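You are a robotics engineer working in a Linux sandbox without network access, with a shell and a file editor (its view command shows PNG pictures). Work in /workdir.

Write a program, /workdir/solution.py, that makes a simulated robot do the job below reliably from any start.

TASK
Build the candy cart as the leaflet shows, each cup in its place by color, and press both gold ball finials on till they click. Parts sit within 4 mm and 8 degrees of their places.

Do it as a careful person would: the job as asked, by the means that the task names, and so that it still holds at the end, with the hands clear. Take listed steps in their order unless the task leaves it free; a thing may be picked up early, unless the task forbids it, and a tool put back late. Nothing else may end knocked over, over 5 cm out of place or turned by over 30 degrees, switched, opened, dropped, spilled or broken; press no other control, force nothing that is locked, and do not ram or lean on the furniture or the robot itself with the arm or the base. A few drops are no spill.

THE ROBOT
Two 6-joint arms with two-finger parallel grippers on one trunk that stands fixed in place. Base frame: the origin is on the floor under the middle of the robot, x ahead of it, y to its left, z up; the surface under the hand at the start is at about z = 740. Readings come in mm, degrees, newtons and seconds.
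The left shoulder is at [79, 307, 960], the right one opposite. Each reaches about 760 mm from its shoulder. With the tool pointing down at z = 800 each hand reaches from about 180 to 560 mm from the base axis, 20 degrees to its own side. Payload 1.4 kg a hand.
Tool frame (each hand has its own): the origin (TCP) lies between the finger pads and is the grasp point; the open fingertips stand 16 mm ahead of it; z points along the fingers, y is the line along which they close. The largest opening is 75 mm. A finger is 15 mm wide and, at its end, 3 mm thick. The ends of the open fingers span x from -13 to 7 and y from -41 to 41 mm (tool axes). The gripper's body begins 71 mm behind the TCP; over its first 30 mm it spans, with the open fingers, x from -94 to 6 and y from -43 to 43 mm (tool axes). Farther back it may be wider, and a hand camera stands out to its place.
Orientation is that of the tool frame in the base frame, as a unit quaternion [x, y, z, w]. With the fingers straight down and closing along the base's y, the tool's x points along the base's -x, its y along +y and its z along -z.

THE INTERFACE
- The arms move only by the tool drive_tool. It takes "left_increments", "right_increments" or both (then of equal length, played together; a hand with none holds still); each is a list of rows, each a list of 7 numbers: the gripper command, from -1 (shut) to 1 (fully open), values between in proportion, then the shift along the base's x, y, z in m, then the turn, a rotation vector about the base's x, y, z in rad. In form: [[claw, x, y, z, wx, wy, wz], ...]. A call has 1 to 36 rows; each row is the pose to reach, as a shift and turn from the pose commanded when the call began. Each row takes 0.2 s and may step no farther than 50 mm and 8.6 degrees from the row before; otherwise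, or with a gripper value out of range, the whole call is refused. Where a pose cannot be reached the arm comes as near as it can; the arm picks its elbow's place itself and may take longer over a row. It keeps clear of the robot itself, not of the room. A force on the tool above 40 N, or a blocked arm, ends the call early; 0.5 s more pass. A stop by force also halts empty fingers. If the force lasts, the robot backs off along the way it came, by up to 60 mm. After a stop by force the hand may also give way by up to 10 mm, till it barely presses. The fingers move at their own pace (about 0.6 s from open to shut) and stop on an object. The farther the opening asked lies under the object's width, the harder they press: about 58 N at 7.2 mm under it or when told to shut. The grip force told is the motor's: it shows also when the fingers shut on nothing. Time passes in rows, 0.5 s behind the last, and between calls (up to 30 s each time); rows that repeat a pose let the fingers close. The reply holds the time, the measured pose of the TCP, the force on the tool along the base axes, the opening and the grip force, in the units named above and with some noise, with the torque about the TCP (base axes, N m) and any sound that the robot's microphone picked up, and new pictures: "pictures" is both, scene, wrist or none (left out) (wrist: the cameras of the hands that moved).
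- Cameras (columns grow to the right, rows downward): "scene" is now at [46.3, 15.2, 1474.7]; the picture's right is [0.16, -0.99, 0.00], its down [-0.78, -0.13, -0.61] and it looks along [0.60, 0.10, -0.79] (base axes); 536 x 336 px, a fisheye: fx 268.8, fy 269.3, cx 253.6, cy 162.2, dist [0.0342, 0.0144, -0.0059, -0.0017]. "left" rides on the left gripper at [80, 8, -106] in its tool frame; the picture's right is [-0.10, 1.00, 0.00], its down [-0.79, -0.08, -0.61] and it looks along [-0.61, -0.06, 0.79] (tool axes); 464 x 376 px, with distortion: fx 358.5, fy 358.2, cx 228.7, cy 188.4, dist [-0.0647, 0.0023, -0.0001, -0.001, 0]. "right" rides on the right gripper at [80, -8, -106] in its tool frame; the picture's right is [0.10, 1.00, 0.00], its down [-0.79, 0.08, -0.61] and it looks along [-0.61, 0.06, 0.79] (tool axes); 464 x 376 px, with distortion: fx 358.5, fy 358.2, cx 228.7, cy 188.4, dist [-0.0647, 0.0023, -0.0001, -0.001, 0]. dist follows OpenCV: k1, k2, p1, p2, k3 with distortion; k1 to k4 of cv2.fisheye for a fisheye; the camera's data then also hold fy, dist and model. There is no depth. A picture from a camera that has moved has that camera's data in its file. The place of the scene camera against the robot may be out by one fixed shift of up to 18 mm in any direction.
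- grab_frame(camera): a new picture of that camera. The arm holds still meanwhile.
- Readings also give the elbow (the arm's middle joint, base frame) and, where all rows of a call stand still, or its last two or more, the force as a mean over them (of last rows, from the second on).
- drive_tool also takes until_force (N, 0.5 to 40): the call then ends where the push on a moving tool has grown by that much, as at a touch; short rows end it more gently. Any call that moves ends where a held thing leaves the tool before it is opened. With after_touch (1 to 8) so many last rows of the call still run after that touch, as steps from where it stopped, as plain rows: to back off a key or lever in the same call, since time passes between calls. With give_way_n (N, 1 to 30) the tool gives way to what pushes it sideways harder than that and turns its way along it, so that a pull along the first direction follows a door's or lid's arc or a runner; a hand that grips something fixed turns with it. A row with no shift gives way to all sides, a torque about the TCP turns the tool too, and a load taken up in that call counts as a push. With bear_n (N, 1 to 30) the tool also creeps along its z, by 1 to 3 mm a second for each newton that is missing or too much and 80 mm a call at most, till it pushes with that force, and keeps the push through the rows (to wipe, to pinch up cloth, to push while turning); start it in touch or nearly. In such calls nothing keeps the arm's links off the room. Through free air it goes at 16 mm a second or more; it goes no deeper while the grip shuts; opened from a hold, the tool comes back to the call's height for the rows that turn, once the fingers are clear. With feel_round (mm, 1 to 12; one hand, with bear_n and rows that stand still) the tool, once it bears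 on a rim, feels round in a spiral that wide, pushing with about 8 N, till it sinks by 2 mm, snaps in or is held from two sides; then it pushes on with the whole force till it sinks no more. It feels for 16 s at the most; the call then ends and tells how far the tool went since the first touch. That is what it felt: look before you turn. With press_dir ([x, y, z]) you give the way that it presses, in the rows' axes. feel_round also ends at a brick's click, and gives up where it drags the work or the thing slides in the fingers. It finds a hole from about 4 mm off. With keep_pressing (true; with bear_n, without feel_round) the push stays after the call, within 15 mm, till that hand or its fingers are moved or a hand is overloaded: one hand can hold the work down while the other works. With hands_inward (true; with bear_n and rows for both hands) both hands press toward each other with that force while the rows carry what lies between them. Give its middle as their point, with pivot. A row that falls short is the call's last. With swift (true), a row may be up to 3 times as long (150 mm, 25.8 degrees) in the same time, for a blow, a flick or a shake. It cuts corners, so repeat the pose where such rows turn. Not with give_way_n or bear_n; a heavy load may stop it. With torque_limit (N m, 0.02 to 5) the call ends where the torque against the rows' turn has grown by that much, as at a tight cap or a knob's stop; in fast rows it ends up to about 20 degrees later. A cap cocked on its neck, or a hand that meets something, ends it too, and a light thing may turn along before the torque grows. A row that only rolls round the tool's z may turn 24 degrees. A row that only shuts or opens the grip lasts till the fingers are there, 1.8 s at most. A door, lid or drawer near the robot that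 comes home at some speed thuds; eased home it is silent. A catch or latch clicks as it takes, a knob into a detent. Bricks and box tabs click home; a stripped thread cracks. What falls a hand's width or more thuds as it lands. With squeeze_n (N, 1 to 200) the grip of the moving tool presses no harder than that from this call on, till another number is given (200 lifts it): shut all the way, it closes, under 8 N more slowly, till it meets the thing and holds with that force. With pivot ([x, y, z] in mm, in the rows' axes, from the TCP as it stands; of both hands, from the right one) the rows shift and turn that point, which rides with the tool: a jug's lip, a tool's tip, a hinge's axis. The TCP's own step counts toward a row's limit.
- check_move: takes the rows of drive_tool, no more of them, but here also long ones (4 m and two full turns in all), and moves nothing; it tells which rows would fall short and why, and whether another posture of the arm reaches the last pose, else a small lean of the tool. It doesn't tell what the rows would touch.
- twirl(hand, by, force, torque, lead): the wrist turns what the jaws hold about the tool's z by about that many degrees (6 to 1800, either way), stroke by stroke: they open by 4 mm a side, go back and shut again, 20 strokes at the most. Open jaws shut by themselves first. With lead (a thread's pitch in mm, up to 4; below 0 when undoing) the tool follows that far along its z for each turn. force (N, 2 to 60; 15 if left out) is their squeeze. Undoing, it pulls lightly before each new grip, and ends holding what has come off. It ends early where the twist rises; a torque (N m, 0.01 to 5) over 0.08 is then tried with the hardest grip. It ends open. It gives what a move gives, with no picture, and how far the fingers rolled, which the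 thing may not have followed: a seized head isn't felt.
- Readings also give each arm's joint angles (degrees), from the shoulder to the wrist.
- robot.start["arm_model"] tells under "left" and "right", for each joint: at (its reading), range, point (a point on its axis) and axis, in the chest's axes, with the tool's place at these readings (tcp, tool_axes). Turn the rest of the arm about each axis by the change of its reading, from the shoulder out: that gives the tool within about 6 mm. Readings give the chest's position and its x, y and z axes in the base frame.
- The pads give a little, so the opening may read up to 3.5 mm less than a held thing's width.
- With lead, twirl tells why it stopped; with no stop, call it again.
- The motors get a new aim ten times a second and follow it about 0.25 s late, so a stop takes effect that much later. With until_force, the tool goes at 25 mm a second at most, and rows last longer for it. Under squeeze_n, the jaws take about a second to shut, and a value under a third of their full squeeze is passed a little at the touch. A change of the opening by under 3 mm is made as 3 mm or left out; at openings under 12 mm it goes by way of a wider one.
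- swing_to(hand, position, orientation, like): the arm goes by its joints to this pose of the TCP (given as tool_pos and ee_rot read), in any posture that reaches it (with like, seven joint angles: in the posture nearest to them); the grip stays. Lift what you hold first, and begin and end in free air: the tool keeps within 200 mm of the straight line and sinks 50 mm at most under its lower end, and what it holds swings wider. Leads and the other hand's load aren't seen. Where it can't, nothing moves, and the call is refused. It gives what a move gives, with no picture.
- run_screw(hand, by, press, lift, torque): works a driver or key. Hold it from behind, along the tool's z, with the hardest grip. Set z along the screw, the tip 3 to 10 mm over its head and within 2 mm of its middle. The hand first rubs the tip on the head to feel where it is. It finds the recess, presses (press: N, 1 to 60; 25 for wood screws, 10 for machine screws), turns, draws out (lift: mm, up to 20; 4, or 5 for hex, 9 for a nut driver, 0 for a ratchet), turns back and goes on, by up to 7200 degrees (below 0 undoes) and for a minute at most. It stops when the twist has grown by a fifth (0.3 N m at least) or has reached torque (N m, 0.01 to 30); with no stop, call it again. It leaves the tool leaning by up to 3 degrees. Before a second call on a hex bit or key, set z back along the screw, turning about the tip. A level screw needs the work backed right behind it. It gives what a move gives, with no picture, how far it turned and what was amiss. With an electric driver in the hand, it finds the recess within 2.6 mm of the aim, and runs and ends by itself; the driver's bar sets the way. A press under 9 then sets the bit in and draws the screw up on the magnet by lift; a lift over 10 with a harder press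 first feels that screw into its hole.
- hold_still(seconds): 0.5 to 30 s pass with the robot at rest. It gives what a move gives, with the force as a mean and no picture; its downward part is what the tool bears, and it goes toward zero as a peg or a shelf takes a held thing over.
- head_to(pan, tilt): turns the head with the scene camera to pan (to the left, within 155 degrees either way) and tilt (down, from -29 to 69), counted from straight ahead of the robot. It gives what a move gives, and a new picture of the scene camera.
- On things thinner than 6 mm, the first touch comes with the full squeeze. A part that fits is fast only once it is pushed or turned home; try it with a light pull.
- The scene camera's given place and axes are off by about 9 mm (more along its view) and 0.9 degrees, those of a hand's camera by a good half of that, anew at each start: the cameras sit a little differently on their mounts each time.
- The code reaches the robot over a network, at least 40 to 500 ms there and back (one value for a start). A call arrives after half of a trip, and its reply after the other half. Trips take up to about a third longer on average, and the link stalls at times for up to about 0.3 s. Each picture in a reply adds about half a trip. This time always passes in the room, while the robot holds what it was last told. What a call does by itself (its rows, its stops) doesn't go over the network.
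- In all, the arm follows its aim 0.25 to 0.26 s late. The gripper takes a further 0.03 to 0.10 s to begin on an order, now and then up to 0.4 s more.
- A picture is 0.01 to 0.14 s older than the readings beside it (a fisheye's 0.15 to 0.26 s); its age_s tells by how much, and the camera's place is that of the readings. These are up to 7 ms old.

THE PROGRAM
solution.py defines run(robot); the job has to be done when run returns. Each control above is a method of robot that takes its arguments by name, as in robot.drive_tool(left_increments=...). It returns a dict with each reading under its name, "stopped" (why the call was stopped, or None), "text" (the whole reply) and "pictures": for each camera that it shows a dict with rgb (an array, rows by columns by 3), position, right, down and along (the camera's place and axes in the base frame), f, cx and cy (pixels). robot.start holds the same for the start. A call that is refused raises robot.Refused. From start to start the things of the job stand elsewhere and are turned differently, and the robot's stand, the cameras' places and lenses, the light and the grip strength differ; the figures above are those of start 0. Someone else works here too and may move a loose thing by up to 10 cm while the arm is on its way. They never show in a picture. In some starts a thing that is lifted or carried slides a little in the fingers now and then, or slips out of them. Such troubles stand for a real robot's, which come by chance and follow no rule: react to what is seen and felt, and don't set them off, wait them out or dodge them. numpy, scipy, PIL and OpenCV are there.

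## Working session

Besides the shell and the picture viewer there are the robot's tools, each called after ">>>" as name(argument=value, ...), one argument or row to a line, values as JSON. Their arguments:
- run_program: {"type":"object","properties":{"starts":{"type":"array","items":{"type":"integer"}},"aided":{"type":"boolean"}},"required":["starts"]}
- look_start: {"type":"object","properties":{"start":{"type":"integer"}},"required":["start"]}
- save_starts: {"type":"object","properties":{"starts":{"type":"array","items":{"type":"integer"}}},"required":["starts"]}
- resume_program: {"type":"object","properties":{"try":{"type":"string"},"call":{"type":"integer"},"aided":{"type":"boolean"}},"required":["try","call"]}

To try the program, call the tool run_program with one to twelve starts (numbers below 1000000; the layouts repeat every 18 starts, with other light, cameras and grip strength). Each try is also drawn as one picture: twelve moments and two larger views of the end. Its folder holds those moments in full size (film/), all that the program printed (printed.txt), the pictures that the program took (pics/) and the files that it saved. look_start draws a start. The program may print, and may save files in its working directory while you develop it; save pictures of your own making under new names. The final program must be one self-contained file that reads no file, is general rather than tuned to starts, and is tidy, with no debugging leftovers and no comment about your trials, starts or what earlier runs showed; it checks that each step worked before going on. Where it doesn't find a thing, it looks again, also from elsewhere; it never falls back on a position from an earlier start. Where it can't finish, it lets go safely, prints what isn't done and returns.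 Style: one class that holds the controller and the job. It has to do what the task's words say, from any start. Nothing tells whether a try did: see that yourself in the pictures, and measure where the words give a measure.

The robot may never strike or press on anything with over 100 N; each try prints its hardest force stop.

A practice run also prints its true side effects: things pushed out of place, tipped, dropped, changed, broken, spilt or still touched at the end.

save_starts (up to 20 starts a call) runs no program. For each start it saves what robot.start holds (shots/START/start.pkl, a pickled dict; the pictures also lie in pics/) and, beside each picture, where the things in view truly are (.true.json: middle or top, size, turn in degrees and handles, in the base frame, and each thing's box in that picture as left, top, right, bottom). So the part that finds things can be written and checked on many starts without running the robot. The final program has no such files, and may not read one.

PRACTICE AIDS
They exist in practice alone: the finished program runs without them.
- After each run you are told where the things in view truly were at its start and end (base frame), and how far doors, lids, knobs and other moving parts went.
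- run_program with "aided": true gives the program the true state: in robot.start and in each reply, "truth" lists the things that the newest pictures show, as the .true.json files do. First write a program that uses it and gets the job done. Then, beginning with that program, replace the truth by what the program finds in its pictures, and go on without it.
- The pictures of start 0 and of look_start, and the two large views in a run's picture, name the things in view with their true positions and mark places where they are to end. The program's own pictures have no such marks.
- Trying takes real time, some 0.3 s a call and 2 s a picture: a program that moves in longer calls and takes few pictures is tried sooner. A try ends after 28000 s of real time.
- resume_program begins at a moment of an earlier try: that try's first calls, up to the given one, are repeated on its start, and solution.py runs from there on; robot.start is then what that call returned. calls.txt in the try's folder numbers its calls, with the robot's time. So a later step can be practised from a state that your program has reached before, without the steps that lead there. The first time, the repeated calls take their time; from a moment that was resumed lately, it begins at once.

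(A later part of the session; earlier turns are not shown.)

```bash
cd /workdir; cat src/q4_plan.py
```

```text
    # ------------------------------------------------------------ planning

    def outline(self, hand, postures, opening=None):
        """Balls that enclose an arm at these postures, and its gripper at an opening: their places and their radii."""
        frames = chain(self.mounts(hand), postures)
        parts = [(carry_all(frames[:, link], place[None]), [radius]) for link, place, radius in self.arms[hand].balls]
        if opening is not None:
            places, radii = gripper_balls(round(opening))
            parts.append((carry_all(frames[:, 6], places), radii))
        return np.concatenate([points for points, _ in parts], 1), np.concatenate([radii for _, radii in parts])

    def balls(self, hand):
        points, radii = self.outline(hand, self.arms[hand].posture, self.arms[hand].width)
        return list(zip(points[0], radii))

    def layout(self):
        """The frames of all things that no hand holds."""
        held = [member for hand in HANDS for member in self.family(hand)]
        return {name: self.where(name) for name in self.things() if name not in held}

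    def blocks(self, layout, skip=None):
        """The table, and the things of a layout but for one and what is fitted to it."""
        skipped = self.family(skip) if skip else ()
        return [FLOOR] + [(frame @ place, size) for name, frame in layout.items() if name not in skipped
                          for place, size in self.nodes[name].kind.blocks]

    def options(self, hand, name, frame, out, layout, play):
        """The cost of each grip at each turn of a thing at a frame, where it is to be taken or left.
        It is higher where the hand would stand much as it stood at a mishap."""
        shape, blocks = self.nodes[name].kind, self.blocks(layout, name)
        stations = grip_stations(shape, frame, out)
        postures, room = self.postures(hand, stations)
        costs = penalty(room.reshape(stations.shape[:3]).min(2)) + [[grip.cost / 2] for grip in shape.grips]
        if name in NAMES["ball"] and frame[2, 3] > TABLE + 100:
            costs += softness(self.mounts(hand), postures[::5]).reshape(costs.shape)
        lifted, higher = clearance(carry(frame, shape.hull) + [[out], [out + 35 * Z]], 0, blocks[1:])
        costs += penalty(min(lifted, higher) - 2 if self.troubles < 2 else lifted + 3) / 4
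        costs += crowding(shape, frame, stations, blocks, play, np.isfinite(costs))
        for tool in self.mishaps[hand]:
            apart = inv(tool) @ stations[:, :, 0]
            costs += 3 * np.exp(5 * np.einsum("...ii", apart) - 20) * (norm(apart[..., :3, 3], axis=2) < 60)
        good = np.isfinite(costs)
        postures = postures.reshape(*costs.shape, 5, 6)[good][:, ::2].reshape(-1, 6)
        sights = np.linspace(carry(frame, [shape.middle]), (stations[good][:, 2] @ self.arms[hand].camera)[:, :3, 3], 20, axis=1)
        costs[good] += 2 * penalty(clearance(sights, 0, KINDS["beam"].blocks)) + 2 * (clearance(sights[:, 2:], 0, blocks) < 2)
        costs[good] += penalty(clearance(*self.outline(hand, postures), blocks).reshape(-1, 3).min(1))
        return costs

    def wide(self):
        """How much wider than a thing the fingers open to take it: less after troubles, since it may lie in a tight place."""
        return max(WIDE - 3 * self.troubles, 6)

    def lift(self, name, layout):
        """The way in which a thing comes free: out of its seat, or upward; aslant if it lies loose under the edge of something."""
        node, lifts = self.nodes[name], np.vstack([LIFT * Z, at_height(ring(10, count=8), LIFT)])
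        for place in LEAFLET.get(name.split()[0], ()):
            if node.parent == place.base and self.offset(name, place)[1] < 5:
                return self.where(place.base)[:3, :3] @ place.out
        room = clearance(carry(layout[name], node.kind.hull) + lifts[:, None], 0, self.blocks(layout, name)[1:])
        return lifts[0 if node.parent or room[0] > 3 else room.argmax()]

    def takes(self, name, layout):
        """The costs for each hand to take a thing, and the packed part that the other hand has to lift for that, if any."""
        near = [other for other in PACKED if other in layout and other not in (name, *self.seats) and gap(layout[other], layout[name])[0] < 100]
        for blocker in [None] + near:
            rest = {other: frame for other, frame in layout.items() if other != blocker}
            costs = {hand: self.options(hand, name, layout[name], self.lift(name, rest), rest, self.wide()) for hand in HANDS}
            for hand in HANDS if blocker else ():
                costs[hand] += self.options(OTHER[hand], blocker, layout[blocker], LIFT * Z, layout, self.wide()).min()
            if any(np.isfinite(cost).any() for cost in costs.values()):
                break
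        return costs, blocker

    def make_way(self, hand, name, costs, number, blocker=None):
        """A way to hold a thing: by the grip of that number, at the turn that costs least."""
        shape = self.nodes[name].kind
        grip, taken = shape.grips[number], shape.turns[costs[number].argmin()]
        return SimpleNamespace(cost=costs[number].min(), hand=hand, name=name, number=number, grip=grip, taken=taken,
                               hold=taken @ grip.frame, turned=SAME, swivels=shape.swivels, cameras=[hand], blocker=blocker)

    def best_way(self, name, goal, out, layout, hands=HANDS):
        """The best way to bring a thing to a goal in one grip."""
        (costs, blocker), ways = self.takes(name, layout), []
        for hand in hands:
            leave = self.options(hand, name, goal, out, layout, LOOSE) if np.isfinite(costs[hand]).any() else costs[hand]
            both = costs[hand] + leave.min(1, keepdims=True)
            ways.append(self.make_way(hand, name, both, both.min(1).argmin(), blocker))
            ways[-1].turned = self.nodes[name].kind.turns[leave[ways[-1].number].argmin()] @ inv(ways[-1].taken)
        return min(ways, key=lambda way: way.cost)

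    def leaves(self, hand, name, place):
        """The cost of each grip at each turn for leaving a thing at a place."""
        base = self.where(place.base)
        return self.options(hand, name, base @ place.frame, base[:3, :3] @ place.out, self.layout(), LOOSE)

    def suits(self, way, place):
        """Tells whether a thing that is held this way can be left at a place, and turns the way for that."""
        costs = self.leaves(way.hand, way.name, place)[way.number]
        way.turned = self.nodes[way.name].kind.turns[costs.argmin()] @ inv(way.taken)
        return np.isfinite(costs.min())

    def meeting(self, way, hold, onward):
        """The best way for the other hand to take a thing over, with the tool frame at which the giver has to offer it.
        `hold` is the giver's frame on the thing, and `onward` the cost of going on with each grip."""
        giver, taker, shape = way.hand, OTHER[way.hand], self.nodes[way.name].kind
        back, stations = shift(z=-way.grip.depth - HOVER), grip_stations(shape, SAME, 0 * Z)
        gripper = [(tool @ pose(place), [0, 0, 0, 0, max(radius, 2.5)]) for tool in (hold, hold @ back)
                   for place, radius in zip(*gripper_balls(round(min(way.grip.width + LOOSE, 75))))]
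        costs = 2 * crowding(shape, SAME, stations, gripper, self.wide()) + onward[:, None]
        pairs = np.unravel_index(np.argsort(costs + self.random.random(costs.shape), axis=None)[:50], costs.shape)
        offers = np.array([self.stance(giver, *stance) for stance in self.random.uniform(*OFFERS, (1200, 6))])
        postures, room = self.postures(giver, np.stack([offers, offers @ back], 1))
        scene, good = self.blocks(self.layout(), way.name), room.reshape(-1, 2).min(1) > 8
        offers, postures = offers[good], postures[::2][good]
        good = clearance(*self.outline(giver, postures, 75), scene) > 25
        good &= clearance(carry_all(offers @ inv(hold), shape.hull), 0, scene) > 25
        offers, postures = offers[good][:300], postures[good][:300]
        reaches, room = self.postures(taker, (offers @ inv(hold))[:, None, None] @ stations[pairs][:, :3:2])
        totals = costs[pairs] + 3 * penalty(room.reshape(len(offers), -1, 2).min(2) - 4) + offers[:, 2, 3:] / 100 - 9
        totals += 4 * (inland(self.table, offers[:, None, None, :3, 3]) < 30)
        for k, j in zip(*np.unravel_index(np.argsort(totals, axis=None)[:60], totals.shape)):
            points, radii = self.outline(giver, postures[k])
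            arm = [(pose(point), [0, 0, 0, 0, radius]) for point, radius in zip(points[0], radii)]
            if clearance(*self.outline(taker, reaches.reshape(*totals.shape, 2, 6)[k, j], 75), scene + arm).min() > 25:
                chosen = np.full(costs.shape, np.inf)
                chosen[pairs[0][j], pairs[1][j]] = totals[k, j]
                return self.make_way(taker, way.name, chosen, pairs[0][j]), offers[k]
        return SimpleNamespace(cost=np.inf), None

    def way_to(self, name, place, layout):
        base = layout.get(place.base, SAME)
        return self.best_way(name, base @ place.frame, base[:3, :3] @ place.out, layout)

    def effort(self, name, place, layout):
        """The cost of fitting a part, if need be by setting it down on the way."""
        cost, goal = self.way_to(name, place, layout).cost, layout[place.base] @ place.frame
        if np.isfinite(cost) or name in PACKED:
            return min(cost, DEAD_END)
        take = min(costs.min() for costs in self.takes(name, layout)[0].values())
        leave = min(self.options(hand, name, goal, place.out, layout, LOOSE).min() for hand in HANDS)
        return min(take + DETOUR + leave, DEAD_END)

    def pairing(self, names, seats, layout):
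        """Shares like parts among their seats: the cost, and the pairs (name, seat) in their best order."""
        plans = []
        for order in itertools.permutations(names):
            cost, then = 0, dict(layout)
            for name, place in zip(order, seats):
                cost += self.effort(name, place, then)
                then[name] = then[place.base] @ place.frame
            plans.append((cost, list(zip(order, seats))))
        return min(plans, key=lambda plan: plan[0])

    def site_costs(self, sites, part, names, seats, cart, layout):
        """What a step of the leaflet would cost in reach, with the deck at each of the sites."""
        shape, table = KINDS[part], np.full((len(sites), len(names), len(seats)), DEAD_END)
        takes = [self.takes(name, layout)[0] for name in names]
        cap = np.inf if part == "deck" or names[0] in PACKED else DETOUR
        takes = {hand: np.minimum([take[hand].min(1) for take in takes], cap) for hand in HANDS}
        for k, place in enumerate(seats):
            frame = cart.get(place.base, STANDING) @ place.frame
            stations = grip_stations(shape, frame, place.out)
            snug = crowding(shape, frame, stations, self.blocks(cart), LOOSE)
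            for hand, take in takes.items():
                grips, turns = np.nonzero(np.isfinite(snug) & np.isfinite(take).any(0)[:, None])
                if len(grips):
                    postures, room = self.postures(hand, sites[:, None, None] @ stations[grips, turns][:, 2::2])
                    costs = penalty(room.reshape(len(sites), -1, 2).min(2)) + snug[grips, turns]
                    if part == "ball":
                        costs += softness(self.mounts(hand), postures[::2]).reshape(costs.shape)
                    table[:, :, k] = np.minimum(table[:, :, k], (costs[:, None] + take[:, grips]).min(2))
            cart[names[k]] = frame
        return np.minimum(np.einsum("kii->k", table), np.einsum("kii->k", table[:, ::-1]))

    def site_room(self, sites, layout):
        """What it would cost in room to stand the deck at each of the sites, by the time that each part is taken."""
        rims = [carry(place.frame @ pose(part * place.out), KINDS["wheel"].hull) for place in LEAFLET["wheel"] for part in (0, 0.5, 1)]
        bare, wheeled = KINDS["deck"].hull, np.vstack(rims[::3] + [KINDS["deck"].hull])
        swept, wheeled = [carry_all(sites @ STANDING, points[np.unique(np.round(points / 12), axis=0, return_index=True)[1]])
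                          for points in (np.vstack(rims + [bare]), wheeled)]
        costs = 3 * penalty(clearance(swept, 0, self.blocks(layout, "deck")[1:]) - 5)
        costs += 3 * penalty(inland(self.table, carry_all(sites, np.array([(x, y, 0) for x in (-90, 90) for y in (-45, 45)]))) - 20)
        columns = [(shift(*layout[name][:2, 3], TABLE) @ turn(Z, heading(layout[name])) @ shift(z=100), [a, b, 100, radius, 0])
                   for part, (a, b, radius) in ROOM.items() for name in NAMES[part] if name in layout]
        return costs + np.interp(clearance(wheeled, 0, columns), (0, 10, 30), (DEAD_END, 4, 0))

    def choose_site(self, layout):
        """The place for the deck from which the arms reach all seats best. None: where it stands."""
        here = shift(*layout["deck"][:2, 3]) @ turn(Z, heading(layout["deck"]))
        grid = itertools.product(range(270, 560, 20), range(-140, 200, 20), range(0, 360, 15))
        sites = np.array([here] + [shift(x, y) @ turn(Z, yaw) for x, y, yaw in grid])
        costs, cart = self.site_room(sites, layout), {}
        for part, names, seats in [("deck", ["deck"], [seat(SAME, LIFT)]), *self.steps_left()]:
            alive = np.flatnonzero(costs < costs.min() + 0.8 * DEAD_END)
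            costs[np.setdiff1d(np.arange(len(sites)), alive)] = np.inf
            costs[alive] += self.site_costs(sites[alive], part, names, seats, cart, layout) * ((alive > 0) | (part != "deck"))
        tried = []
        while len(tried) < 16 and np.isfinite(costs.min()) and sum(cost < costs.min() + 8 for cost, _ in tried) < 2:
            site = sites[costs.argmin()]
            costs[(norm(sites[:, :3, 3] - site[:3, 3], axis=1) < 25) & (sites[:, :2, 0] @ site[:2, 0] > 0.9)] = np.inf
            site = None if np.allclose(site, here) else site @ STANDING
            tried.append((self.rehearse(site, layout), site))
        return min(tried, key=lambda pair: pair[0], default=(0, None))[1]

    def rehearse(self, site, layout):
        """The cost of the rest of the job, with the deck first moved to a site."""
        cost, layout = 0, dict(layout)
        if site is not None:
            cost, layout["deck"] = self.best_way("deck", site, LIFT * Z, layout).cost + 2 * len(self.seats), site
        for _, names, seats in self.steps_left() if np.isfinite(cost) else ():
            more, pairs = self.pairing(names, seats, layout)
            layout.update({name: layout[place.base] @ place.frame for name, place in pairs})
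            cost += more
        return cost

    def load(self, hand):
        """The thing in a hand, or None."""
        return next((name for name in self.things() if self.nodes[name].parent == hand), None)

    def arm_blocks(self, hand, puff):
        """An arm as blocks, taken to be thicker by `puff`."""
        return [(pose(point), [0, 0, 0, 0, radius + puff]) for k, (point, radius) in enumerate(self.balls(hand)) if radius or k % 7 == 0]

    def obstacles(self, hand, puff=10):
        """All that an arm has to keep away from."""
        things = {name: self.where(name) for name in self.things() if name not in self.family(hand)}
        return self.blocks(things) + self.arm_blocks(OTHER[hand], puff)

    def viewpoints(self, hand, point, distances, elevations):
        """Tool frames from which the hand's camera has a free sight of a point, as (cost, azimuth, frame)."""
        sights = np.array(list(itertools.product(range(0, 360, 15), elevations, distances, (0, -40, 40))))
        cameras = np.array([pose(point) @ turn(Z, azimuth) @ turn(Y, down) @ shift(-far) @ turn(X, roll) for azimuth, down, far, roll in sights])
        tools = cameras @ turn(Y, -66) @ DOWN @ pose(-self.arms[hand].camera[:3, 3])
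        postures, room = self.postures(hand, tools)
        costs, arm = penalty(room - 2) + np.abs(sights[:, 2:]) @ (0.005, 0.02), self.arm_blocks(OTHER[hand], 0)
        good = np.isfinite(costs)
        lines = np.linspace([point], cameras[good, :3, 3], 60, axis=1)
        costs[good] += 4 * penalty(self.margins(hand, postures[good], self.obstacles(hand, 25)) - 15)
        costs[good] += 8 * penalty(clearance(lines[:, 15::4], 0, arm)) + 5 * (clearance(lines[:, 2:], 0, self.blocks(self.layout())) < 0)
        return [(costs[k], sights[k, 0], tools[k]) for k in np.argsort(costs) if np.isfinite(costs[k])]

    def margins(self, hand, postures, blocks):
        """How far an arm and its load keep from blocks, and its gripper from its upper arm, at these postures; a cup may not tip, either."""
        arm, name = self.arms[hand], self.load(hand)
        points, radii = self.outline(hand, postures, max(arm.opening, arm.width))
        body = np.flatnonzero(radii)[len(arm.balls):]
        own = norm(points[:, body, None] - points[:, None, :6], axis=3) - radii[body, None] - radii[:6]
        free = np.minimum(clearance(points, radii, blocks), own.min((1, 2)) - 8)
        if name:
            shape, frames = self.nodes[name].kind, chain(self.mounts(hand), postures)[:, 6] @ self.where(name, hand)
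            free = np.minimum(free, clearance(carry_all(frames, shape.hull), 0, blocks))
            free[(frames[:, 2, 2] < np.cos(np.radians(shape.tips))) & self.ways[hand].upright] = -FAR
        return free

    def route(self, hand, goal, margin, slope, patience):
        """Postures that lead to a goal and keep a margin from everything, or None. From tight ends the margin grows with a slope.
        If need be, they lead back the way the arm came."""
        arm, blocks = self.arms[hand], self.obstacles(hand)
        line, vias = chain(self.mounts(hand), np.linspace(arm.posture, goal, 5))[:, 6], []
        for tool, up, back, tip in itertools.product(line, (0, 25, 60, 110, 170), (0, 60, 140), (0, 18, 40)):
            outward = unit([*(tool[:2, 3] - arm.foot[:2]), 0])
            vias.append(pose(tool[:3, 3] + up * Z - back * outward) @ turn(np.cross(outward, Z), tip) @ pose(rotation=tool[:3, :3]))
        vias += [shift(x, y, 10) @ tool for tool in line[::4] for x, y in ring(40, count=6)]
        vias, room = self.postures(hand, vias + list(line[::4] @ shift(z=-30)))
        vias, at_ends = np.vstack([vias[room > 2], arm.trail]), self.margins(hand, np.array([arm.posture, goal]), blocks)

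        def clear(postures):
            away = norm(chain(self.mounts(hand), postures)[:, 6, None, :3, 3] - line[::4, :3, 3], axis=2)
            return self.margins(hand, postures, blocks) > np.minimum((np.minimum(at_ends, 12) - 2 + slope * away).min(1), margin)

        stops = np.vstack([arm.posture, goal, vias[clear(vias)]])
        lengths = norm((stops[:, None] - stops) * [1, 1, 1, 0.6, 0.5, 0.3], axis=2) + 5
        checked = set()
        while len(checked) < patience:
            before, path = dijkstra(lengths, indices=0, return_predecessors=True)[1], [1]
            if before[1] < 0:
                break
            while path[0]:
                path.insert(0, before[path[0]])
            for a, b in zip(path, path[1:]):
                if (a, b) not in checked and not clear(np.array(self.divide(hand, stops[[a, b]], 12, 3))).all():
                    lengths[a, b] = lengths[b, a] = np.inf
                checked.add((a, b))
            if np.isfinite(lengths[path[:-1], path[1:]]).all():
                return stops[path[1:]]
        return None

    def go(self, hand, tool):
        """Takes the tool to a frame, round whatever is in the way."""
        arm, ((goal,), (room,)) = self.arms[hand], self.postures(hand, tool)
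        for terms in ROUTES if room > 0 else ():
            path = self.route(hand, goal, *terms)
            if path is not None:
                arm.trail = np.vstack([arm.trail, arm.posture, path])[-12:]
                self.expect(not self.follow(hand, np.repeat(path, 2, axis=0))["halted"], f"the {hand} arm was held up")
                return
        self.mishaps[hand].append(tool)
        self.expect(False, f"the {hand} arm has no free way")
```

```bash
cd /workdir; cat src/q1_belief.py; cat tmp/tfree.py; cat tmp/see.py
```

```text
# ---------------------------------------------------------------- the job

LINK_DOUBT = [spread(15, (0.3, 0.3, 0.7))] + [spread(0.3, (0.1, 0.1, offset)) for offset in (0.6, 0.8, 2, 2, 2.6)]
DROOP = (0, 0, -1.3, 1.5, 0, 0)
JOLT = spread(0.8, 0.15)
FLOOR = block(3000, 3000, TABLE - 100, TABLE - 1.5)
DETOUR, DEAD_END = 12.0, 60.0
LIFT, WIDE, LOOSE = 24.0, 14.0, 7.0
LARGE = ["leaflet", "rack", "deck", "canopy"]
SMALL = ["stand", "cradle", "teal", "orange", "purple", *NAMES["ball"], *NAMES["pin"]]
PARK = (-60, 230, 990, 0)
SURVEY = {"left": [(-5, 260, 935, -15, 0, 0), (10, 365, 965, 0, -8, 20), (42, 380, 960, 0, 10, -15),
                   (66, 290, 935, -12, 0, 10), (33, 230, 935, -18, -8, -10)],
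          "right": [(-25, 225, 935, -18, 0, 10), (-15, 370, 965, 0, -8, 20), (18, 400, 950, 2, 0, -20),
                    (48, 380, 960, 0, 10, 10), (62, 260, 935, -15, 0, 10), (22, 200, 935, -20, 0, -20)]}
OFFERS = ((15, 260, 880, -20, -70, -130), (75, 480, 1040, 100, 70, 130))
RAKES = np.array([turn(Z, yaw) @ turn(Y, -tilt) @ DOWN @ shift(z=-15)
                  for yaw, tilts in ((0, (15, 30, 45)), (180, (-15, 0, 15, 30))) for tilt in tilts])
ROLLS = np.array([aligning(Z, axis) @ pose(-KINDS["ball"].middle) for axis in directions(400)])
STANDING, AWAY = shift(z=TABLE + 66), shift(z=5000)
LAG = np.array([0.26, 0.68, 0.55, 0.33, 0.42, 0.35])
SCATTER = np.array([0.07, 0.07, 0.1, 0.1, 0.05, 0.1])
ROUTES = ((25, 0.6, 250), (25, 0.35, 400), (25, 0.2, 2000), (12, 0.2, 2000), (6, 0.2, 2000))
SWINGS = (0, 1.8, 1.8, 1.8, 2.5, 0, 1.8, 3, 1.8, 2.5, 1.8, 3.5)


class CartBuilder:
    """Builds the cart.

    Links, cameras and things are nodes of one tree, whose frames a Kalman filter keeps up to date
    from the pictures. So each look both finds things and calibrates the arm that took it.
    """

    def __init__(self, robot):
        self.robot, self.nodes, self.cov = robot, {}, np.zeros((0, 0))
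        self.seats, self.ways, self.doubted, self.lost = {}, {}, set(), {}
        self.clicked, self.heard, self.site, self.troubles = set(), "", AWAY, 0
        self.mishaps, self.random = {hand: [] for hand in HANDS}, np.random.default_rng(0)
        self.arms = {hand: make_arm(robot.start, hand) for hand in HANDS}
        for hand, arm in self.arms.items():
            for k, doubt in enumerate(LINK_DOUBT):
                self.add((hand, k), (hand, k - 1) if k else None, arm.mounts[k] @ turn(Z, DROOP[k]), doubt)
            self.add(hand, (hand, 5), arm.mounts[6], JOLT)
            arm.camera = inv(read_tool(robot.start, hand)) @ make_view(robot.start["pictures"][hand]).frame
            self.add((hand, "camera"), hand, arm.camera, spread((3, 3, 6.5), 0.5))
            arm.posture, arm.aim, arm.opening, arm.lag, arm.sag = arm.start, arm.start, 75.0, LAG, np.zeros(6)
            arm.trail = arm.start[None]
            truest = shift(arm.foot[0] + 380, arm.foot[1], 915) @ DOWN
            self.track(hand, truest)
            self.correct(hand, None, shift(2, 0, -1) @ truest, spread(1.5, 90))
        self.add("beam", None, SAME, spread(0, 0), KINDS["beam"])
        self.note(robot.start)

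    # ------------------------------------------------------------ where things are

    def add(self, name, parent, frame, doubt, kind=None):
        """Enters a node, or starts it afresh."""
        slot = self.nodes[name].slot if name in self.nodes else slice(len(self.cov), len(self.cov) + 6)
        self.cov = np.pad(self.cov, (0, max(slot.stop - len(self.cov), 0)))
        self.cov[slot], self.cov[:, slot] = 0, 0
        self.cov[slot, slot] = doubt
        self.nodes[name] = SimpleNamespace(parent=parent, frame=frame, spin=SAME, slot=slot, kind=kind)

    def things(self):
        return [name for name, node in self.nodes.items() if node.kind]

    def lineage(self, name):
        """The nodes from the room down to this one, each with its frame in the base."""
        if name is None:
            return []
        node = self.nodes[name]
        line = self.lineage(node.parent)
        return line + [(node, (line[-1][1] @ line[-1][0].spin if line else SAME) @ node.frame)]

    def where(self, name, reference=None):
        frame = SAME if name is None else self.lineage(name)[-1][1]
        return frame if reference is None else inv(self.where(reference)) @ frame

    def sensitivity(self, name, reference):
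        """How steps of all nodes move one node against another."""
        rows, back = np.zeros((6, len(self.cov))), inv(self.where(name))
        for sign, end in ((1, name), (-1, reference)):
            for node, frame in self.lineage(end):
                rows[:, node.slot] += sign * adjoint(back @ frame)
        return rows

    def doubt(self, name, reference):
        rows = self.sensitivity(name, reference)
        return rows @ self.cov @ rows.T

    def loosen(self, name, doubt):
        self.cov[self.nodes[name].slot, self.nodes[name].slot] += doubt

    def correct(self, name, reference, frame, noise, left=0.0):
        """Takes in a node's measured frame against another; `left` is the doubt that the measurement left over."""
        before = self.doubt(name, reference) + noise
        gain = self.cov @ self.sensitivity(name, reference).T @ inv(before)
        steps = gain @ step_between(self.where(name, reference), frame)
        self.cov -= gain @ (before - left) @ gain.T
        self.cov = (self.cov + self.cov.T) / 2
        for node in self.nodes.values():
            node.frame = moved(node.frame, steps[node.slot])

    def hand_to(self, name, parent):
        """From now on the thing goes with this parent."""
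        node, change = self.nodes[name], np.eye(len(self.cov))
        change[node.slot] = self.sensitivity(name, parent)
        node.frame, node.parent = self.where(name, parent), parent
        self.cov = change @ self.cov @ change.T

    def relax(self, name, frame, doubt, kept):
        """Takes a node to wander about a frame within a doubt; only the given share of its offset is kept."""
        node = self.nodes[name]
        node.frame = moved(frame, kept * step_between(frame, node.frame))
        self.cov[node.slot] *= kept
        self.cov[:, node.slot] *= kept
        self.loosen(name, (1 - kept ** 2) * doubt)

    def track(self, hand, tool):
        """Takes in a reading of the tool's frame. What the calibration misses changes as the arm moves."""
        arm = self.arms[hand]
        posture = solve(arm, arm.mounts, tool)[0][0]
        self.relax(hand, arm.mounts[6], JOLT, np.exp(-norm(posture - arm.posture) / 60))
        arm.posture = posture
        for k, angle in enumerate(posture):
            self.nodes[hand, k].spin = turn(Z, angle)

    def note(self, reply):
        self.heard += reply.get("heard", "")
        for hand, arm in self.arms.items():
            self.track(hand, read_tool(reply, hand))
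            arm.width = reply[hand + "_width"]
        return reply

    def mounts(self, hand):
        return [self.nodes[hand, k].frame for k in range(6)] + [self.nodes[hand].frame]

    def postures(self, hand, tools):
        return solve(self.arms[hand], self.mounts(hand), tools)

from see import *
import time
b=belief(rundir('046_start117')+'/ck733.pkl'); b.troubles=0
print(b.where('deck')[:3,3],heading(b.where('deck')),b.where('board')[:3,3])
b.nodes['deck'].frame=shift(509,-6,806)@turn(Z,163.3)
for h in HANDS:
    b.track(h, chain(b.arms[h].mounts, b.postures(h,b.stance(h,*PARK))[0])[0,6])
place=LEAFLET['board'][0]; layout=b.layout()
for hands in (['left'],['right']):
    base=layout['canopy']; way=b.best_way('board',base@place.frame,base[:3,:3]@place.out,layout,hands); hand=way.hand
    tool=b.where('board')@way.hold@shift(z=-way.grip.depth-HOVER); print(hand,way.cost,way.number,tool[:3,3],tool[:3,2],tool[:3,0])
    if np.isfinite(way.cost):
        b.arms[hand].opening=b.arms[hand].width=18
        (goal,),(room,)=b.postures(hand,tool); print('room',room,goal,b.margins(hand,np.array([b.arms[hand].posture,goal]),b.obstacles(hand)), b.margins(hand,goal[None],b.arm_blocks(OTHER[hand],10)))
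        for m in ((25,0.6,2000),(25,0.35,2000),(25,0.2,2000),(12,0.2,2000)):
            t=time.time(); p=b.route(hand,goal,*m); print(m,None if p is None else len(p),round(time.time()-t,1))
"""see.py run n[:name,name][@crop] ... -> /tmp/see.png : pictures of a run with the belief after each drawn in"""
from dev import *
def belief(path):
    b=CartBuilder.__new__(CartBuilder); b.mishaps={h:[] for h in HANDS}; b.__dict__.update(pickle.load(open(path,'rb')))
    for n,x in b.nodes.items(): x.kind=KINDS[n.split()[0]] if x.kind else None
    for a in b.arms.values(): a.trail = getattr(a, 'trail', a.start[None])
    return b
def rundir(r): return glob.glob(f'/workdir/runs/{r}*')[0]
def picture(run,n,which='post'):
    d=rundir(run); r=pickle.load(open(f'{d}/pic{n}.pkl','rb')); cam=list(r['pictures'])[0]
    b=belief(f'{d}/{which}{n}.pkl' if os.path.exists(f'{d}/{which}{n}.pkl') else f'{d}/pre{n}.pkl')
    v=make_view(r['pictures'][cam]); v.camera=(cam,'camera'); v.cam=cam; v.postures={h:a.posture for h,a in b.arms.items()}
    if cam in HANDS: v.valid[int(project(v,carry(b.where(cam,v.camera),SLIDER))[1]):]=False
    return b,v
if __name__=='__main__':
    ims=[]
    for a in sys.argv[2:]:
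        a,_,crop=a.partition('@'); n,_,names=a.partition(':')
        b,v=picture(sys.argv[1],int(n)); names=names.replace('_',' ').split(',') if names else b.shown(v)
        if names==['none']: im=np.ascontiguousarray(bright(v.image)[...,::-1]); im=im if v.cam=='scene' else np.ascontiguousarray(im[::-1,::-1])
        else: im=overlay(v,b.bodies(names,v.camera),b.scenery(v,names),sc=3 if crop else 1,crop=int(crop) if crop else None,text=n,spacing=4)
        s=min(1,620/max(im.shape[:2])); ims.append(cv2.resize(im,None,fx=s,fy=s,interpolation=cv2.INTER_AREA))
    grid(ims,'/tmp/see.png',min(len(ims),3 if max(i.shape[1] for i in ims)<500 else 2))
```

```bash
cd /workdir; cat src/p4_kit.py
```

```text
# ---------------------------------------------------------------- the kit

TABLE = 740.0
WOOD, BURNT, DOWEL, GOLD = (205, 177, 126), (64, 53, 42), (210, 150, 95), (200, 163, 65)
WHITE, PINK, MDF, TAB, DARK = (225, 218, 200), (205, 125, 140), (148, 130, 102), (100, 80, 62), (60, 60, 58)
ROSE, SNOW = (222, 140, 168), (222, 217, 210)
SAME = np.eye(4)
FACING_Y = turn(X, 90)
ACROSS = turn(Z, 90)
FACING_X = ACROSS @ FACING_Y
DOWN = turn(Y, 180)
HALF_TURNS = np.array([SAME, turn(Z, 180)])
YAWS = np.array([turn(Z, angle) for angle in range(0, 360, 15)])
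SPINS = np.array([turn(Y, angle) @ flip for angle in range(0, 360, 15) for flip in HALF_TURNS])


def block(length, width, low, high, x=0.0, y=0.0, corner=0.0, frame=SAME):
    """A box with rounded upright edges that stands for part of a thing when clearances are checked."""
    return frame @ shift(x, y, (low + high) / 2), [length / 2 - corner, width / 2 - corner, (high - low) / 2, corner, 0]


def drum(radius, low, high, x=0.0, y=0.0, frame=SAME):
    return block(2 * radius, 2 * radius, low, high, x, y, radius, frame)


def pinches(point, width, tilts=range(-30, 56, 10), frame=SAME, cost=0.0, pad=8.0, sink=0.0):
    """Grips that close along y with the pads on a point; a tilt above zero lowers the camera's side."""
    return [SimpleNamespace(frame=frame @ pose(point) @ turn(Y, -tilt) @ DOWN @ shift(z=-pad), width=width,
                            cost=cost + abs(tilt - 10) / 100, sink=sink) for tilt in tilts]


def all_round(points, width, step=30):
    """Makeshift grips on these points from all sides."""
    return [grip for point in points for grip in pinches(point, width, range(-180, 180, step), cost=6)]


def nips(x, y, depth, width, angle=0):
    """Fingertip grips on the edges of a plate that lies flat. They sink till the tips touch, `depth` under its middle."""
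    return [grip for yaw in (angle, angle + 180)
            for grip in pinches((0, 0, 0), width, (-15, 0, 15, 30), FACING_Y @ shift(x, y, -depth) @ turn(Z, yaw), 10, 18, 2.5)]


def kind(faces, blocks, grips=(), turns=HALF_TURNS, rests=(SAME,), spares=(),
         squeeze=200, rough=0.1, flat=1, tips=180, needs=0.3, swivels=30, settles=1.5):
    """A kind of thing: `turns` leave it unchanged, `rests` are the ways in which it may lie on the table, its shape is
    known to within `rough`, and it `needs` that share of its edges in a picture to count as seen. By so many degrees it may
    be tipped (`tips`), it `swivels` between the pads, and it `settles` when it is let go.
    It has a twin, `awkward`, that may also be held by the spare grips."""
    mesh = solid(faces)
    a, b = mesh.points[mesh.ends.T]
    along = np.vstack([a + part * (b - a) for part in np.linspace(0, 1, 9)])
    cell = max(4.0, np.ptp(along, axis=0).max() / 14)
    hull = along[np.unique(np.round(along / [cell, cell, cell / 2]), axis=0, return_index=True)[1]]
    middle = (along.min(0) + along.max(0)) / 2
    for grip in [*grips, *spares]:
        x, y, z = carry(inv(grip.frame), along).T
        grip.depth = 15 - z[(x < 8) & (x > -25) & (np.abs(y) < grip.width / 2 + 8)].min(initial=13)
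    shape = SimpleNamespace(mesh=mesh, colours=mesh.colours.copy(), blocks=blocks, hull=hull, middle=middle,
                            radius=norm(along - middle, axis=1).max(), grips=grips, turns=turns, squeeze=squeeze, rough=rough,
                            flat=flat, tips=tips, needs=needs, swivels=swivels, settles=settles,
                            shows=1 - np.abs(unit(turn_vector(turns[2]))) if len(turns) > 2 else 1,
                            rests=[shift(z=TABLE - carry(rest, along)[:, 2].min()) @ rest for rest in rests])
    shape.awkward = copy.copy(shape)
    shape.awkward.grips, shape.awkward.swivels = [*grips, *spares], 30
    return shape


def wobble(shape, mm, degrees):
    """The doubt of a thing that may have shifted, and turned about its middle."""
    return adjoint(pose(shape.middle)) @ spread(mm, degrees) @ adjoint(pose(shape.middle)).T


def plate(outline, thickness, colour, rim=None, holes=(), frame=FACING_Y):
    return placed(frame, prism(outline, -thickness / 2, thickness / 2, colour, rim, holes))


def tab(width, depth, thickness, x=0.0):
    return plate(mirrored([(width / 2 - 1.3, -depth), (width / 2, 1.3 - depth), (width / 2, -0.05)]) + [x, 0], thickness, TAB)


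def make_deck():
    recesses = [ring(18.6, x) for x in (-54, 0, 54)]
    slots = [oblong(20.2, 6, x, y) for x in (-48, 48) for y in (-39, 39)] + [oblong(6, 28.3, x) for x in (-95, 95)]
    faces = prism(oblong(214.3, 96.3, corner=4.8), -11.8, 0, WOOD, BURNT, recesses + slots)
    faces += [([at_height(recess, -5.7)], WOOD) for recess in recesses]
    faces += prism(oblong(13.6, 96, 30), -29.4, -11.9, WOOD)
    axle = shift(30, 0, -19.3) @ FACING_Y
    faces += placed(axle, lathe([(0, -82.2), (4.9, -82.2), (5.9, -81.2), (5.9, -48), (5.9, 48), (5.9, 81.2), (4.9, 82.2), (0, 82.2)], DOWEL))
    blocks = [block(214, 96, -12, -9), drum(6, -82, 82, frame=axle), block(14, 96, -30, -12, 30)]
    leg = [(-44, -66), (-32, -66), (-24, -32), (24, -32), (32, -66), (44, -66), (40, -11.8), (-40, -11.8)]
    hook = [(-153, 0), (-130, -8), (-107.2, -12), (-107.2, 0), (-128, 4.1), (-130, 22.2), (-133, 22.2), (-135.5, 17.2),
            (-135.5, 7.1), (-146.5, 7.1), (-146.5, 17.2), (-149, 22.2), (-152.2, 22.2)]
    for side in (-1, 1):
        faces += plate(leg, 6, WOOD, BURNT, frame=shift(87 * side) @ FACING_X)
        faces += plate(hook, 6, WOOD, BURNT, frame=shift(y=33 * side) @ FACING_Y)
        faces.append(([at_height(ring(2.45, 30, 73 * side, 16), -13.3)], (40, 25, 15)))
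        blocks += [block(6, 88, -66, -12, 87 * side), block(25, 6, -8, 22, -140.5, 33 * side), block(22, 6, -12, 3, -118, 33 * side),
                   block(214, 29, -9, 0, 0, 33.5 * side), block(34, 38, -9, 0, 90 * side)]
    grips = [grip for x in (-27, 27) for yaw in (-90, 90) for grip in pinches((0, 0, 3.2), 17, range(0, 51, 10), shift(x) @ turn(Z, yaw))]
    return kind(faces, blocks, grips, SAME[None], tips=12, needs=0.38)


def make_wheel():
    windows = [np.vstack([ring(36.9, count=6, start=a + 3.5, end=a + 41.5), ring(13.1, count=2, start=a + 35, end=a + 10)])
               for a in range(0, 360, 45)]
    hub = lathe([(6.2, -7.6), (6.6, -8), (11, -8), (11, 8), (6.6, 8), (6.2, 7.6), (6.2, -7.6)], WHITE)
    faces = plate(ring(45, count=64), 5.9, PINK, BURNT, windows + [ring(9)]) + placed(FACING_Y, hub)
    spares = nips(0, 0, -3, 22) + pinches((0, 0, 37), 6, (-45, -12, 12, 45), cost=1)
    wheel = kind(faces, [drum(45, -3, 3, frame=FACING_Y), drum(11, -8, 8, frame=FACING_Y)],
                 pinches((0, 0, 37), 6, (-25, 0, 25)), SPINS, [FACING_Y], spares, settles=(1.5, 13, 1.5))
    wheel.awkward.turns = SPINS[np.arange(len(SPINS)) % 6 < 2]
    return wheel


def make_pin():
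    faces = lathe([(0, 0), (2.25, 0), (2.25, 10.8), (2.8, 10.85), (6.3, 14.1), (6.3, 25.2), (5.5, 27.5), (4.1, 29), (0, 29)], GOLD, 20)
    grips = pinches((1, 0, 20.5), 12.7) + pinches((1, 0, 24), 12.7, (-15, -10, -5, 0, 5), cost=0.5)
    grips += pinches((0, 0, 19.5), 12.7, (-90, -55, -48, 55, 65, 90, 105), cost=1, pad=12)
    spares = all_round([(0, 0, 20)], 12.7, 20) + nips(0, 14.5, 6.3, 29)
    return kind(faces, [drum(2.3, 0, 12), drum(6.4, 13, 29)], grips, YAWS, [SAME, FACING_Y, DOWN], spares, swivels=1.2)


def make_handle():
    knob = lathe([(4.8, 37.5), (5.8, 37.5), (9, 40.5), (9, 48.5), (6, 51.5), (0, 51.5)], GOLD, 20)
    faces = placed(FACING_Y, knob + placed(DOWN, knob) + lathe([(4.75, -37.5), (4.75, 37.5)], DOWEL, 20))
    blocks = [drum(r, low, high, frame=FACING_Y) for r, low, high in ((4.8, -38, 38), (9, 38, 51.5), (9, -51.5, -38))]
    spares = [grip for x in (-20, 20) for grip in pinches((x, 0, 1), 9.6, frame=ACROSS, cost=4)]
    return kind(faces, blocks, pinches((0, 0, 1), 9.6, frame=ACROSS), SPINS, spares=spares)


def make_cup(colour, candy):
    faces = lathe([(0, 0), (16.6, 0), (21.7, 34), (20, 29)], colour, 32) + lathe([(19.98, 29), (0, 29)], candy, 32)
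    cup = kind(faces, [drum(19, 0, 17), drum(22, 17, 35)], pinches((0, 0, 27), 44), YAWS, squeeze=9, rough=0.5, flat=0, tips=15,
               spares=all_round([(0, 0, 8)], 37.5, 20) + all_round([(0, 0, 25)], 43, 20), settles=(6, 6, 1.5))
    cup.mesh.patches[-1] = cup.mesh.patches[-2]  # the candy has no sharp edge against the wall
    cup.mesh.colours[1:33] *= 2  # the wall stands out from what lies in the shade of the hand
    return cup


def make_rail():
    scallops = [ring(7, 14 * k, 17.3, 9, 0, 180)[:9 if k == -5 else 8] for k in range(5, -6, -1)]
    holes = [ring(2.2, 14 * k, 15.1, 12) for k in range(-5, 6)]
    faces = plate(np.vstack([[(-77, 0), (77, 0)], *scallops]), 5.9, WHITE, BURNT, holes)
    faces += tab(20, 10.8, 5.6, -48) + tab(20, 10.8, 5.6, 48)
    grips = [grip for x in (-21, -7, 7, 21) for grip in pinches((x, 0, 13), 6, cost=abs(x) / 50)]
    spares = [grip for x in (-70, -21, 21, 70) for grip in nips(x, 12.1, 3, 24.3) + all_round([(0.9 * x, 0, 11)], 6)]
    return kind(faces, [block(154, 6, 0, 24), block(116, 6, -11, 0)], grips, rests=[FACING_Y], spares=spares)


def make_upright():
    widths = (22, 22, 21.6, 19.4, 16.4, 13.9, 13, 14, 16.5, 19.5, 21.6, 22, 22)
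    star = np.where(np.arange(10)[:, None] % 2, 3.9, 8) * ring(1, count=10, start=90, end=414) + [0, 92]
    faces = plate(mirrored(np.c_[widths, np.linspace(0, 112.1, 13)]), 6, WHITE, BURNT, [star]) + tab(28, 10.6, 5.7)
    faces += lathe([(2.85, 112.15), (2.85, 127.7), (2.1, 128.5), (0, 128.5)], DOWEL, 16)
    blocks = [block(44, 6, -11, 35), block(32, 6, 35, 77), block(44, 6, 77, 112), drum(3, 112, 129)]
    grips = pinches((0, 0, 74), 6) + pinches((0, 0, 100), 6, cost=0.2) + pinches((0, 0, 104), 44, frame=ACROSS, cost=0.2)
    spares = nips(0, 8, 3, 44, 90) + nips(0, 56, 3, 27, 90) + nips(0, 104, 3, 44, 90) + all_round([(0, 0, z) for z in (14, 56, 100)], 6)
    return kind(faces, blocks, grips, rests=[FACING_Y], spares=spares)


def make_canopy():
    faces = prism(oblong(234, 100), 0, 5.7, SNOW, BURNT, [ring(3.4, x, 0, 16) for x in (-95, 95)])[2:]
    for k in range(-6, 7):
        colour, holes = SNOW if k % 2 else ROSE, [ring(3.4, 19 * k, 0, 16)[::-1]] * (abs(k) == 5)
        faces += [([at_height(outline[::way], z) for outline in [oblong(18, 100, 18 * k)] + holes], colour) for way, z in ((1, 5.7), (-1, 0))]
        flap = np.vstack([ring(8.98, 18 * k, -8.3, 7, 180, 360), [(18 * k + 8.98, -0.03), (18 * k - 8.98, -0.03)]])
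        for y in (-49, 49):
            faces += plate(flap, 2, colour, frame=shift(y=y) @ FACING_Y)
    faces += prism(oblong(64, 22, corner=3), 5.75, 21.8, SNOW, None, [oblong(22.5, 4.6)])
    faces.append(([at_height(oblong(22.55, 4.65), 20.8)], (90, 90, 85)))
    blocks = [block(234, 100, 0, 6), block(64, 22, 6, 22), block(234, 2, -17, 0, 0, -49), block(234, 2, -17, 0, 0, 49)]
    grips = [grip for x in (-16, -8, 0, 8) for grip in pinches((x, 0, 16.5), 22, range(-20, 51, 10), cost=abs(x) / 10)]
    grips += pinches((0, 0, 16), 64, range(-20, 51, 10), ACROSS, 0.5)
    spares = [grip for x in (-18, 18) for y in (-49, 49) for grip in pinches((x, y, -9), 2, range(140, 221, 20), cost=10)]
    return kind(faces, blocks, grips, spares=spares, needs=0.45)


def make_ball():
    faces = lathe([(3.2, 0), (7.25, 0), (9.2, 2), (10.5, 4.5), (11.2, 7.5), (11.45, 11), (11.05, 14.5), (9.85, 17.5),
                   (7.7, 20), (4.3, 22), (0, 22)], GOLD) + lathe([(0, 8), (3.2, 8), (3.2, 0)], BURNT)
    return kind(faces, [drum(11.5, 5, 16), drum(9, 0, 22)], pinches((0, 0, 11), 23, [*range(-30, 51, 10), 45]), YAWS,
                spares=all_round([(0, 0, 11)], 23, 15), flat=0)


def make_board():
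    outline = mirrored([(15.8, 0), (16.5, 1.7), (21.2, 2.3), (25.2, 5.5), (27.4, 9.1), (27.9, 12.5), (26.9, 17.2), (25.4, 23),
                        (26.6, 26.9), (30, 29.8), (26.7, 32.5), (25.5, 36.5), (26.6, 41.5), (27.9, 46.9), (27.2, 51.6),
                        (24.5, 55), (20.9, 57.3), (16.5, 57.7), (11.8, 56.4), (7.7, 55.3), (3.8, 55.8), (0, 59.7)])
    return kind(plate(outline, 4, DARK, TAB) + tab(22, 9.5, 3.8), [block(58, 4, 0, 59), block(22, 4, -10, 0)],
                pinches((0, 0, 30), 4, range(-40, 61, 10)), rests=[FACING_Y],
                spares=nips(0, 12.5, 2, 55.8, 90) + nips(0, 47, 2, 55.8, 90) + all_round([(-14, 0, 14), (14, 0, 14), (0, 0, 44)], 4))


def make_cradle():
    faces = prism(oblong(28, 66), 0, 1, MDF)
    for y in (-29, 29):
        faces += plate(mirrored([(11, 1.05), (11, 20), (5.8, 20), (5.8, 16.3)]), 7.4, MDF, frame=shift(y=y) @ FACING_Y)
    return kind(faces, [block(28, 68, 0, 2), block(22, 8, 0, 20, 0, -29), block(22, 8, 0, 20, 0, 29)], rough=1.5)


def make_stand():
    holes = [ring(2.7, -60.5, 0, 12), ring(2.7, -105, 0, 12), oblong(22.5, 4.6)]
    return kind(prism(oblong(172, 44.5, -42.6, 0, 3), -18, 0, MDF, BURNT, holes), [block(172, 45, -18, 0, -42.6)], turns=SAME[None], rough=0.5)


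def make_rack():
    return kind(prism(oblong(249, 210, 104.5, 0, 3), -18, 0, MDF, BURNT), [block(249, 210, -18, 0, 104.5)], turns=SAME[None], rough=0.5)


def make_leaflet():
    sheet = turn(Y, 30) @ shift(z=153.5) @ FACING_X
    return kind(plate(oblong(429, 307), 1, (280, 275, 260), frame=sheet), [block(435, 312, -3, 60, frame=sheet), block(100, 435, 0, 190, 150)],
                turns=SAME[None], rough=6)


def make_beam():
    """The beam on which the arms are mounted, with the mast of the head."""
    faces = [face for y in range(-385, 386, 110) for face in prism(oblong(110, 109.9, 108, y), 795, 861, DARK)]
    return kind(faces, [block(300, 880, 790, 862, 14), drum(32, 862, 1500, -40)])


KINDS = {"deck": make_deck(), "wheel": make_wheel(), "pin": make_pin(), "handle": make_handle(),
         "teal": make_cup((50, 125, 117), (180, 182, 174)), "orange": make_cup((190, 113, 44), (165, 140, 55)),
         "purple": make_cup((105, 72, 135), (165, 115, 133)), "rail": make_rail(), "upright": make_upright(),
         "canopy": make_canopy(), "ball": make_ball(), "board": make_board(), "cradle": make_cradle(),
         "stand": make_stand(), "rack": make_rack(), "leaflet": make_leaflet(), "beam": make_beam()}


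def seat(frame, depth, way=Z, base="deck", span=20, play=0.4, length=X):
    """Where a part belongs on its base. It goes in against `way`, for `depth` mm; it has to be lined up
    to within `play`, as far as `span` from its middle along its `length`."""
    return SimpleNamespace(frame=frame, depth=depth, way=way, base=base, out=way * (depth + 10), span=span, play=play, length=length)


LEAFLET = {"wheel": [seat(shift(30, 57 * side, -19.3), 33, side * Y, play=0.7) for side in (-1, 1)],
           "pin": [seat(shift(30, 73 * side, -25.4), 11.3) for side in (-1, 1)],
           "handle": [seat(shift(-141, 0, 11.9), 15, span=35, play=0.7, length=Y)],
           **{cup: [seat(shift(x, 0, -5.7), 6, play=0.7)] for cup, x in (("teal", -54), ("orange", 0), ("purple", 54))},
           "rail": [seat(shift(y=39 * side), 11, span=55) for side in (-1, 1)],
           "upright": [seat(shift(95 * side) @ ACROSS, 11) for side in (-1, 1)],
           "canopy": [seat(shift(z=112.1), 16.4, span=95, play=0.6)],
           "ball": [seat(shift(95 * side, 0, 5.7), 11, base="canopy") for side in (-1, 1)],
           "board": [seat(shift(z=21.8), 10, base="canopy")]}
PIN_HOLES = [seat(shift(x, 0, -11), 11, base="stand") for x in (-60.5, -105)]
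NAMES = {part: [part] if len(seats) == 1 else [part + " 1", part + " 2"] for part, seats in LEAFLET.items()}
SWAY = {"rail": spread(0.15, (0.8, 0.1, 0.15)), "upright": spread(0.15, (0.8, 0.1, 0.3)), "canopy": spread((1.3, 0.4, 0.2), (0.3, 0.1, 0.2))}
ROOM = {"pin": (0, 0, 8), "ball": (0, 0, 14), "teal": (0, 0, 24), "orange": (0, 0, 24), "purple": (0, 0, 24), "handle": (9, 50, 2)}
PACKED = {**{f"wheel {k + 1}": ("rack", shift(0, y, 33) @ ACROSS) for k, y in enumerate((-52, 52))},
          **{f"rail {k + 1}": ("rack", shift(x) @ ACROSS) for k, x in enumerate((60, 120))},
          **{f"upright {k + 1}": ("rack", shift(185, y) @ ACROSS) for k, y in enumerate((-45, 45))},
          "board": ("stand", SAME), "handle": ("cradle", shift(z=21))}


def finger_sections(opening):
    """Cross-sections of one finger in the tool's axes, from its root to its tip."""
    sizes = ((-59.5, -66, 8.2, 4, 24.4), (-47.6, -58.9, 5.8, 3, 22.6), (-21.4, -38.2, 6.2, 1.5, 11.3),
             (-8.7, -26.3, 5.2, 0.6, 7.4), (14.1, -6.8, 6.3, 0.1, 2.8), (15.3, -5.1, 1.3, 0.15, 1.2))
    return np.array([[(back, inner, z), (front, inner, z), (front, outer, z), (back, 0.6 * outer + 0.4 * inner, z)]
                     for z, back, front, inner, outer in sizes]) + [0, opening / 2, 0]


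def make_finger(side):
    sections, faces = (finger_sections(0) * [1, side, 1])[:, ::side], []
    for a, b in zip(sections, sections[1:]):
        for k in range(4):
            faces += [([np.array([a[k - 1], a[k], b[k]])], DARK), ([np.array([a[k - 1], b[k], b[k - 1]])], DARK)]
    mesh = solid(faces + [([sections[0][::-1]], DARK), ([sections[-1]], DARK)])
    mesh.smooth[:], mesh.patches[:] = True, 0
    return mesh


FINGERS = {side: make_finger(side) for side in (-1, 1)}
GRIPPER = SimpleNamespace(middle=np.array([0, 0, -15.0]), hull=at_height(oblong(20, 75), 0), radius=50, rough=0.5, needs=0.7)
SLIDER = (8, 0, -53)
```

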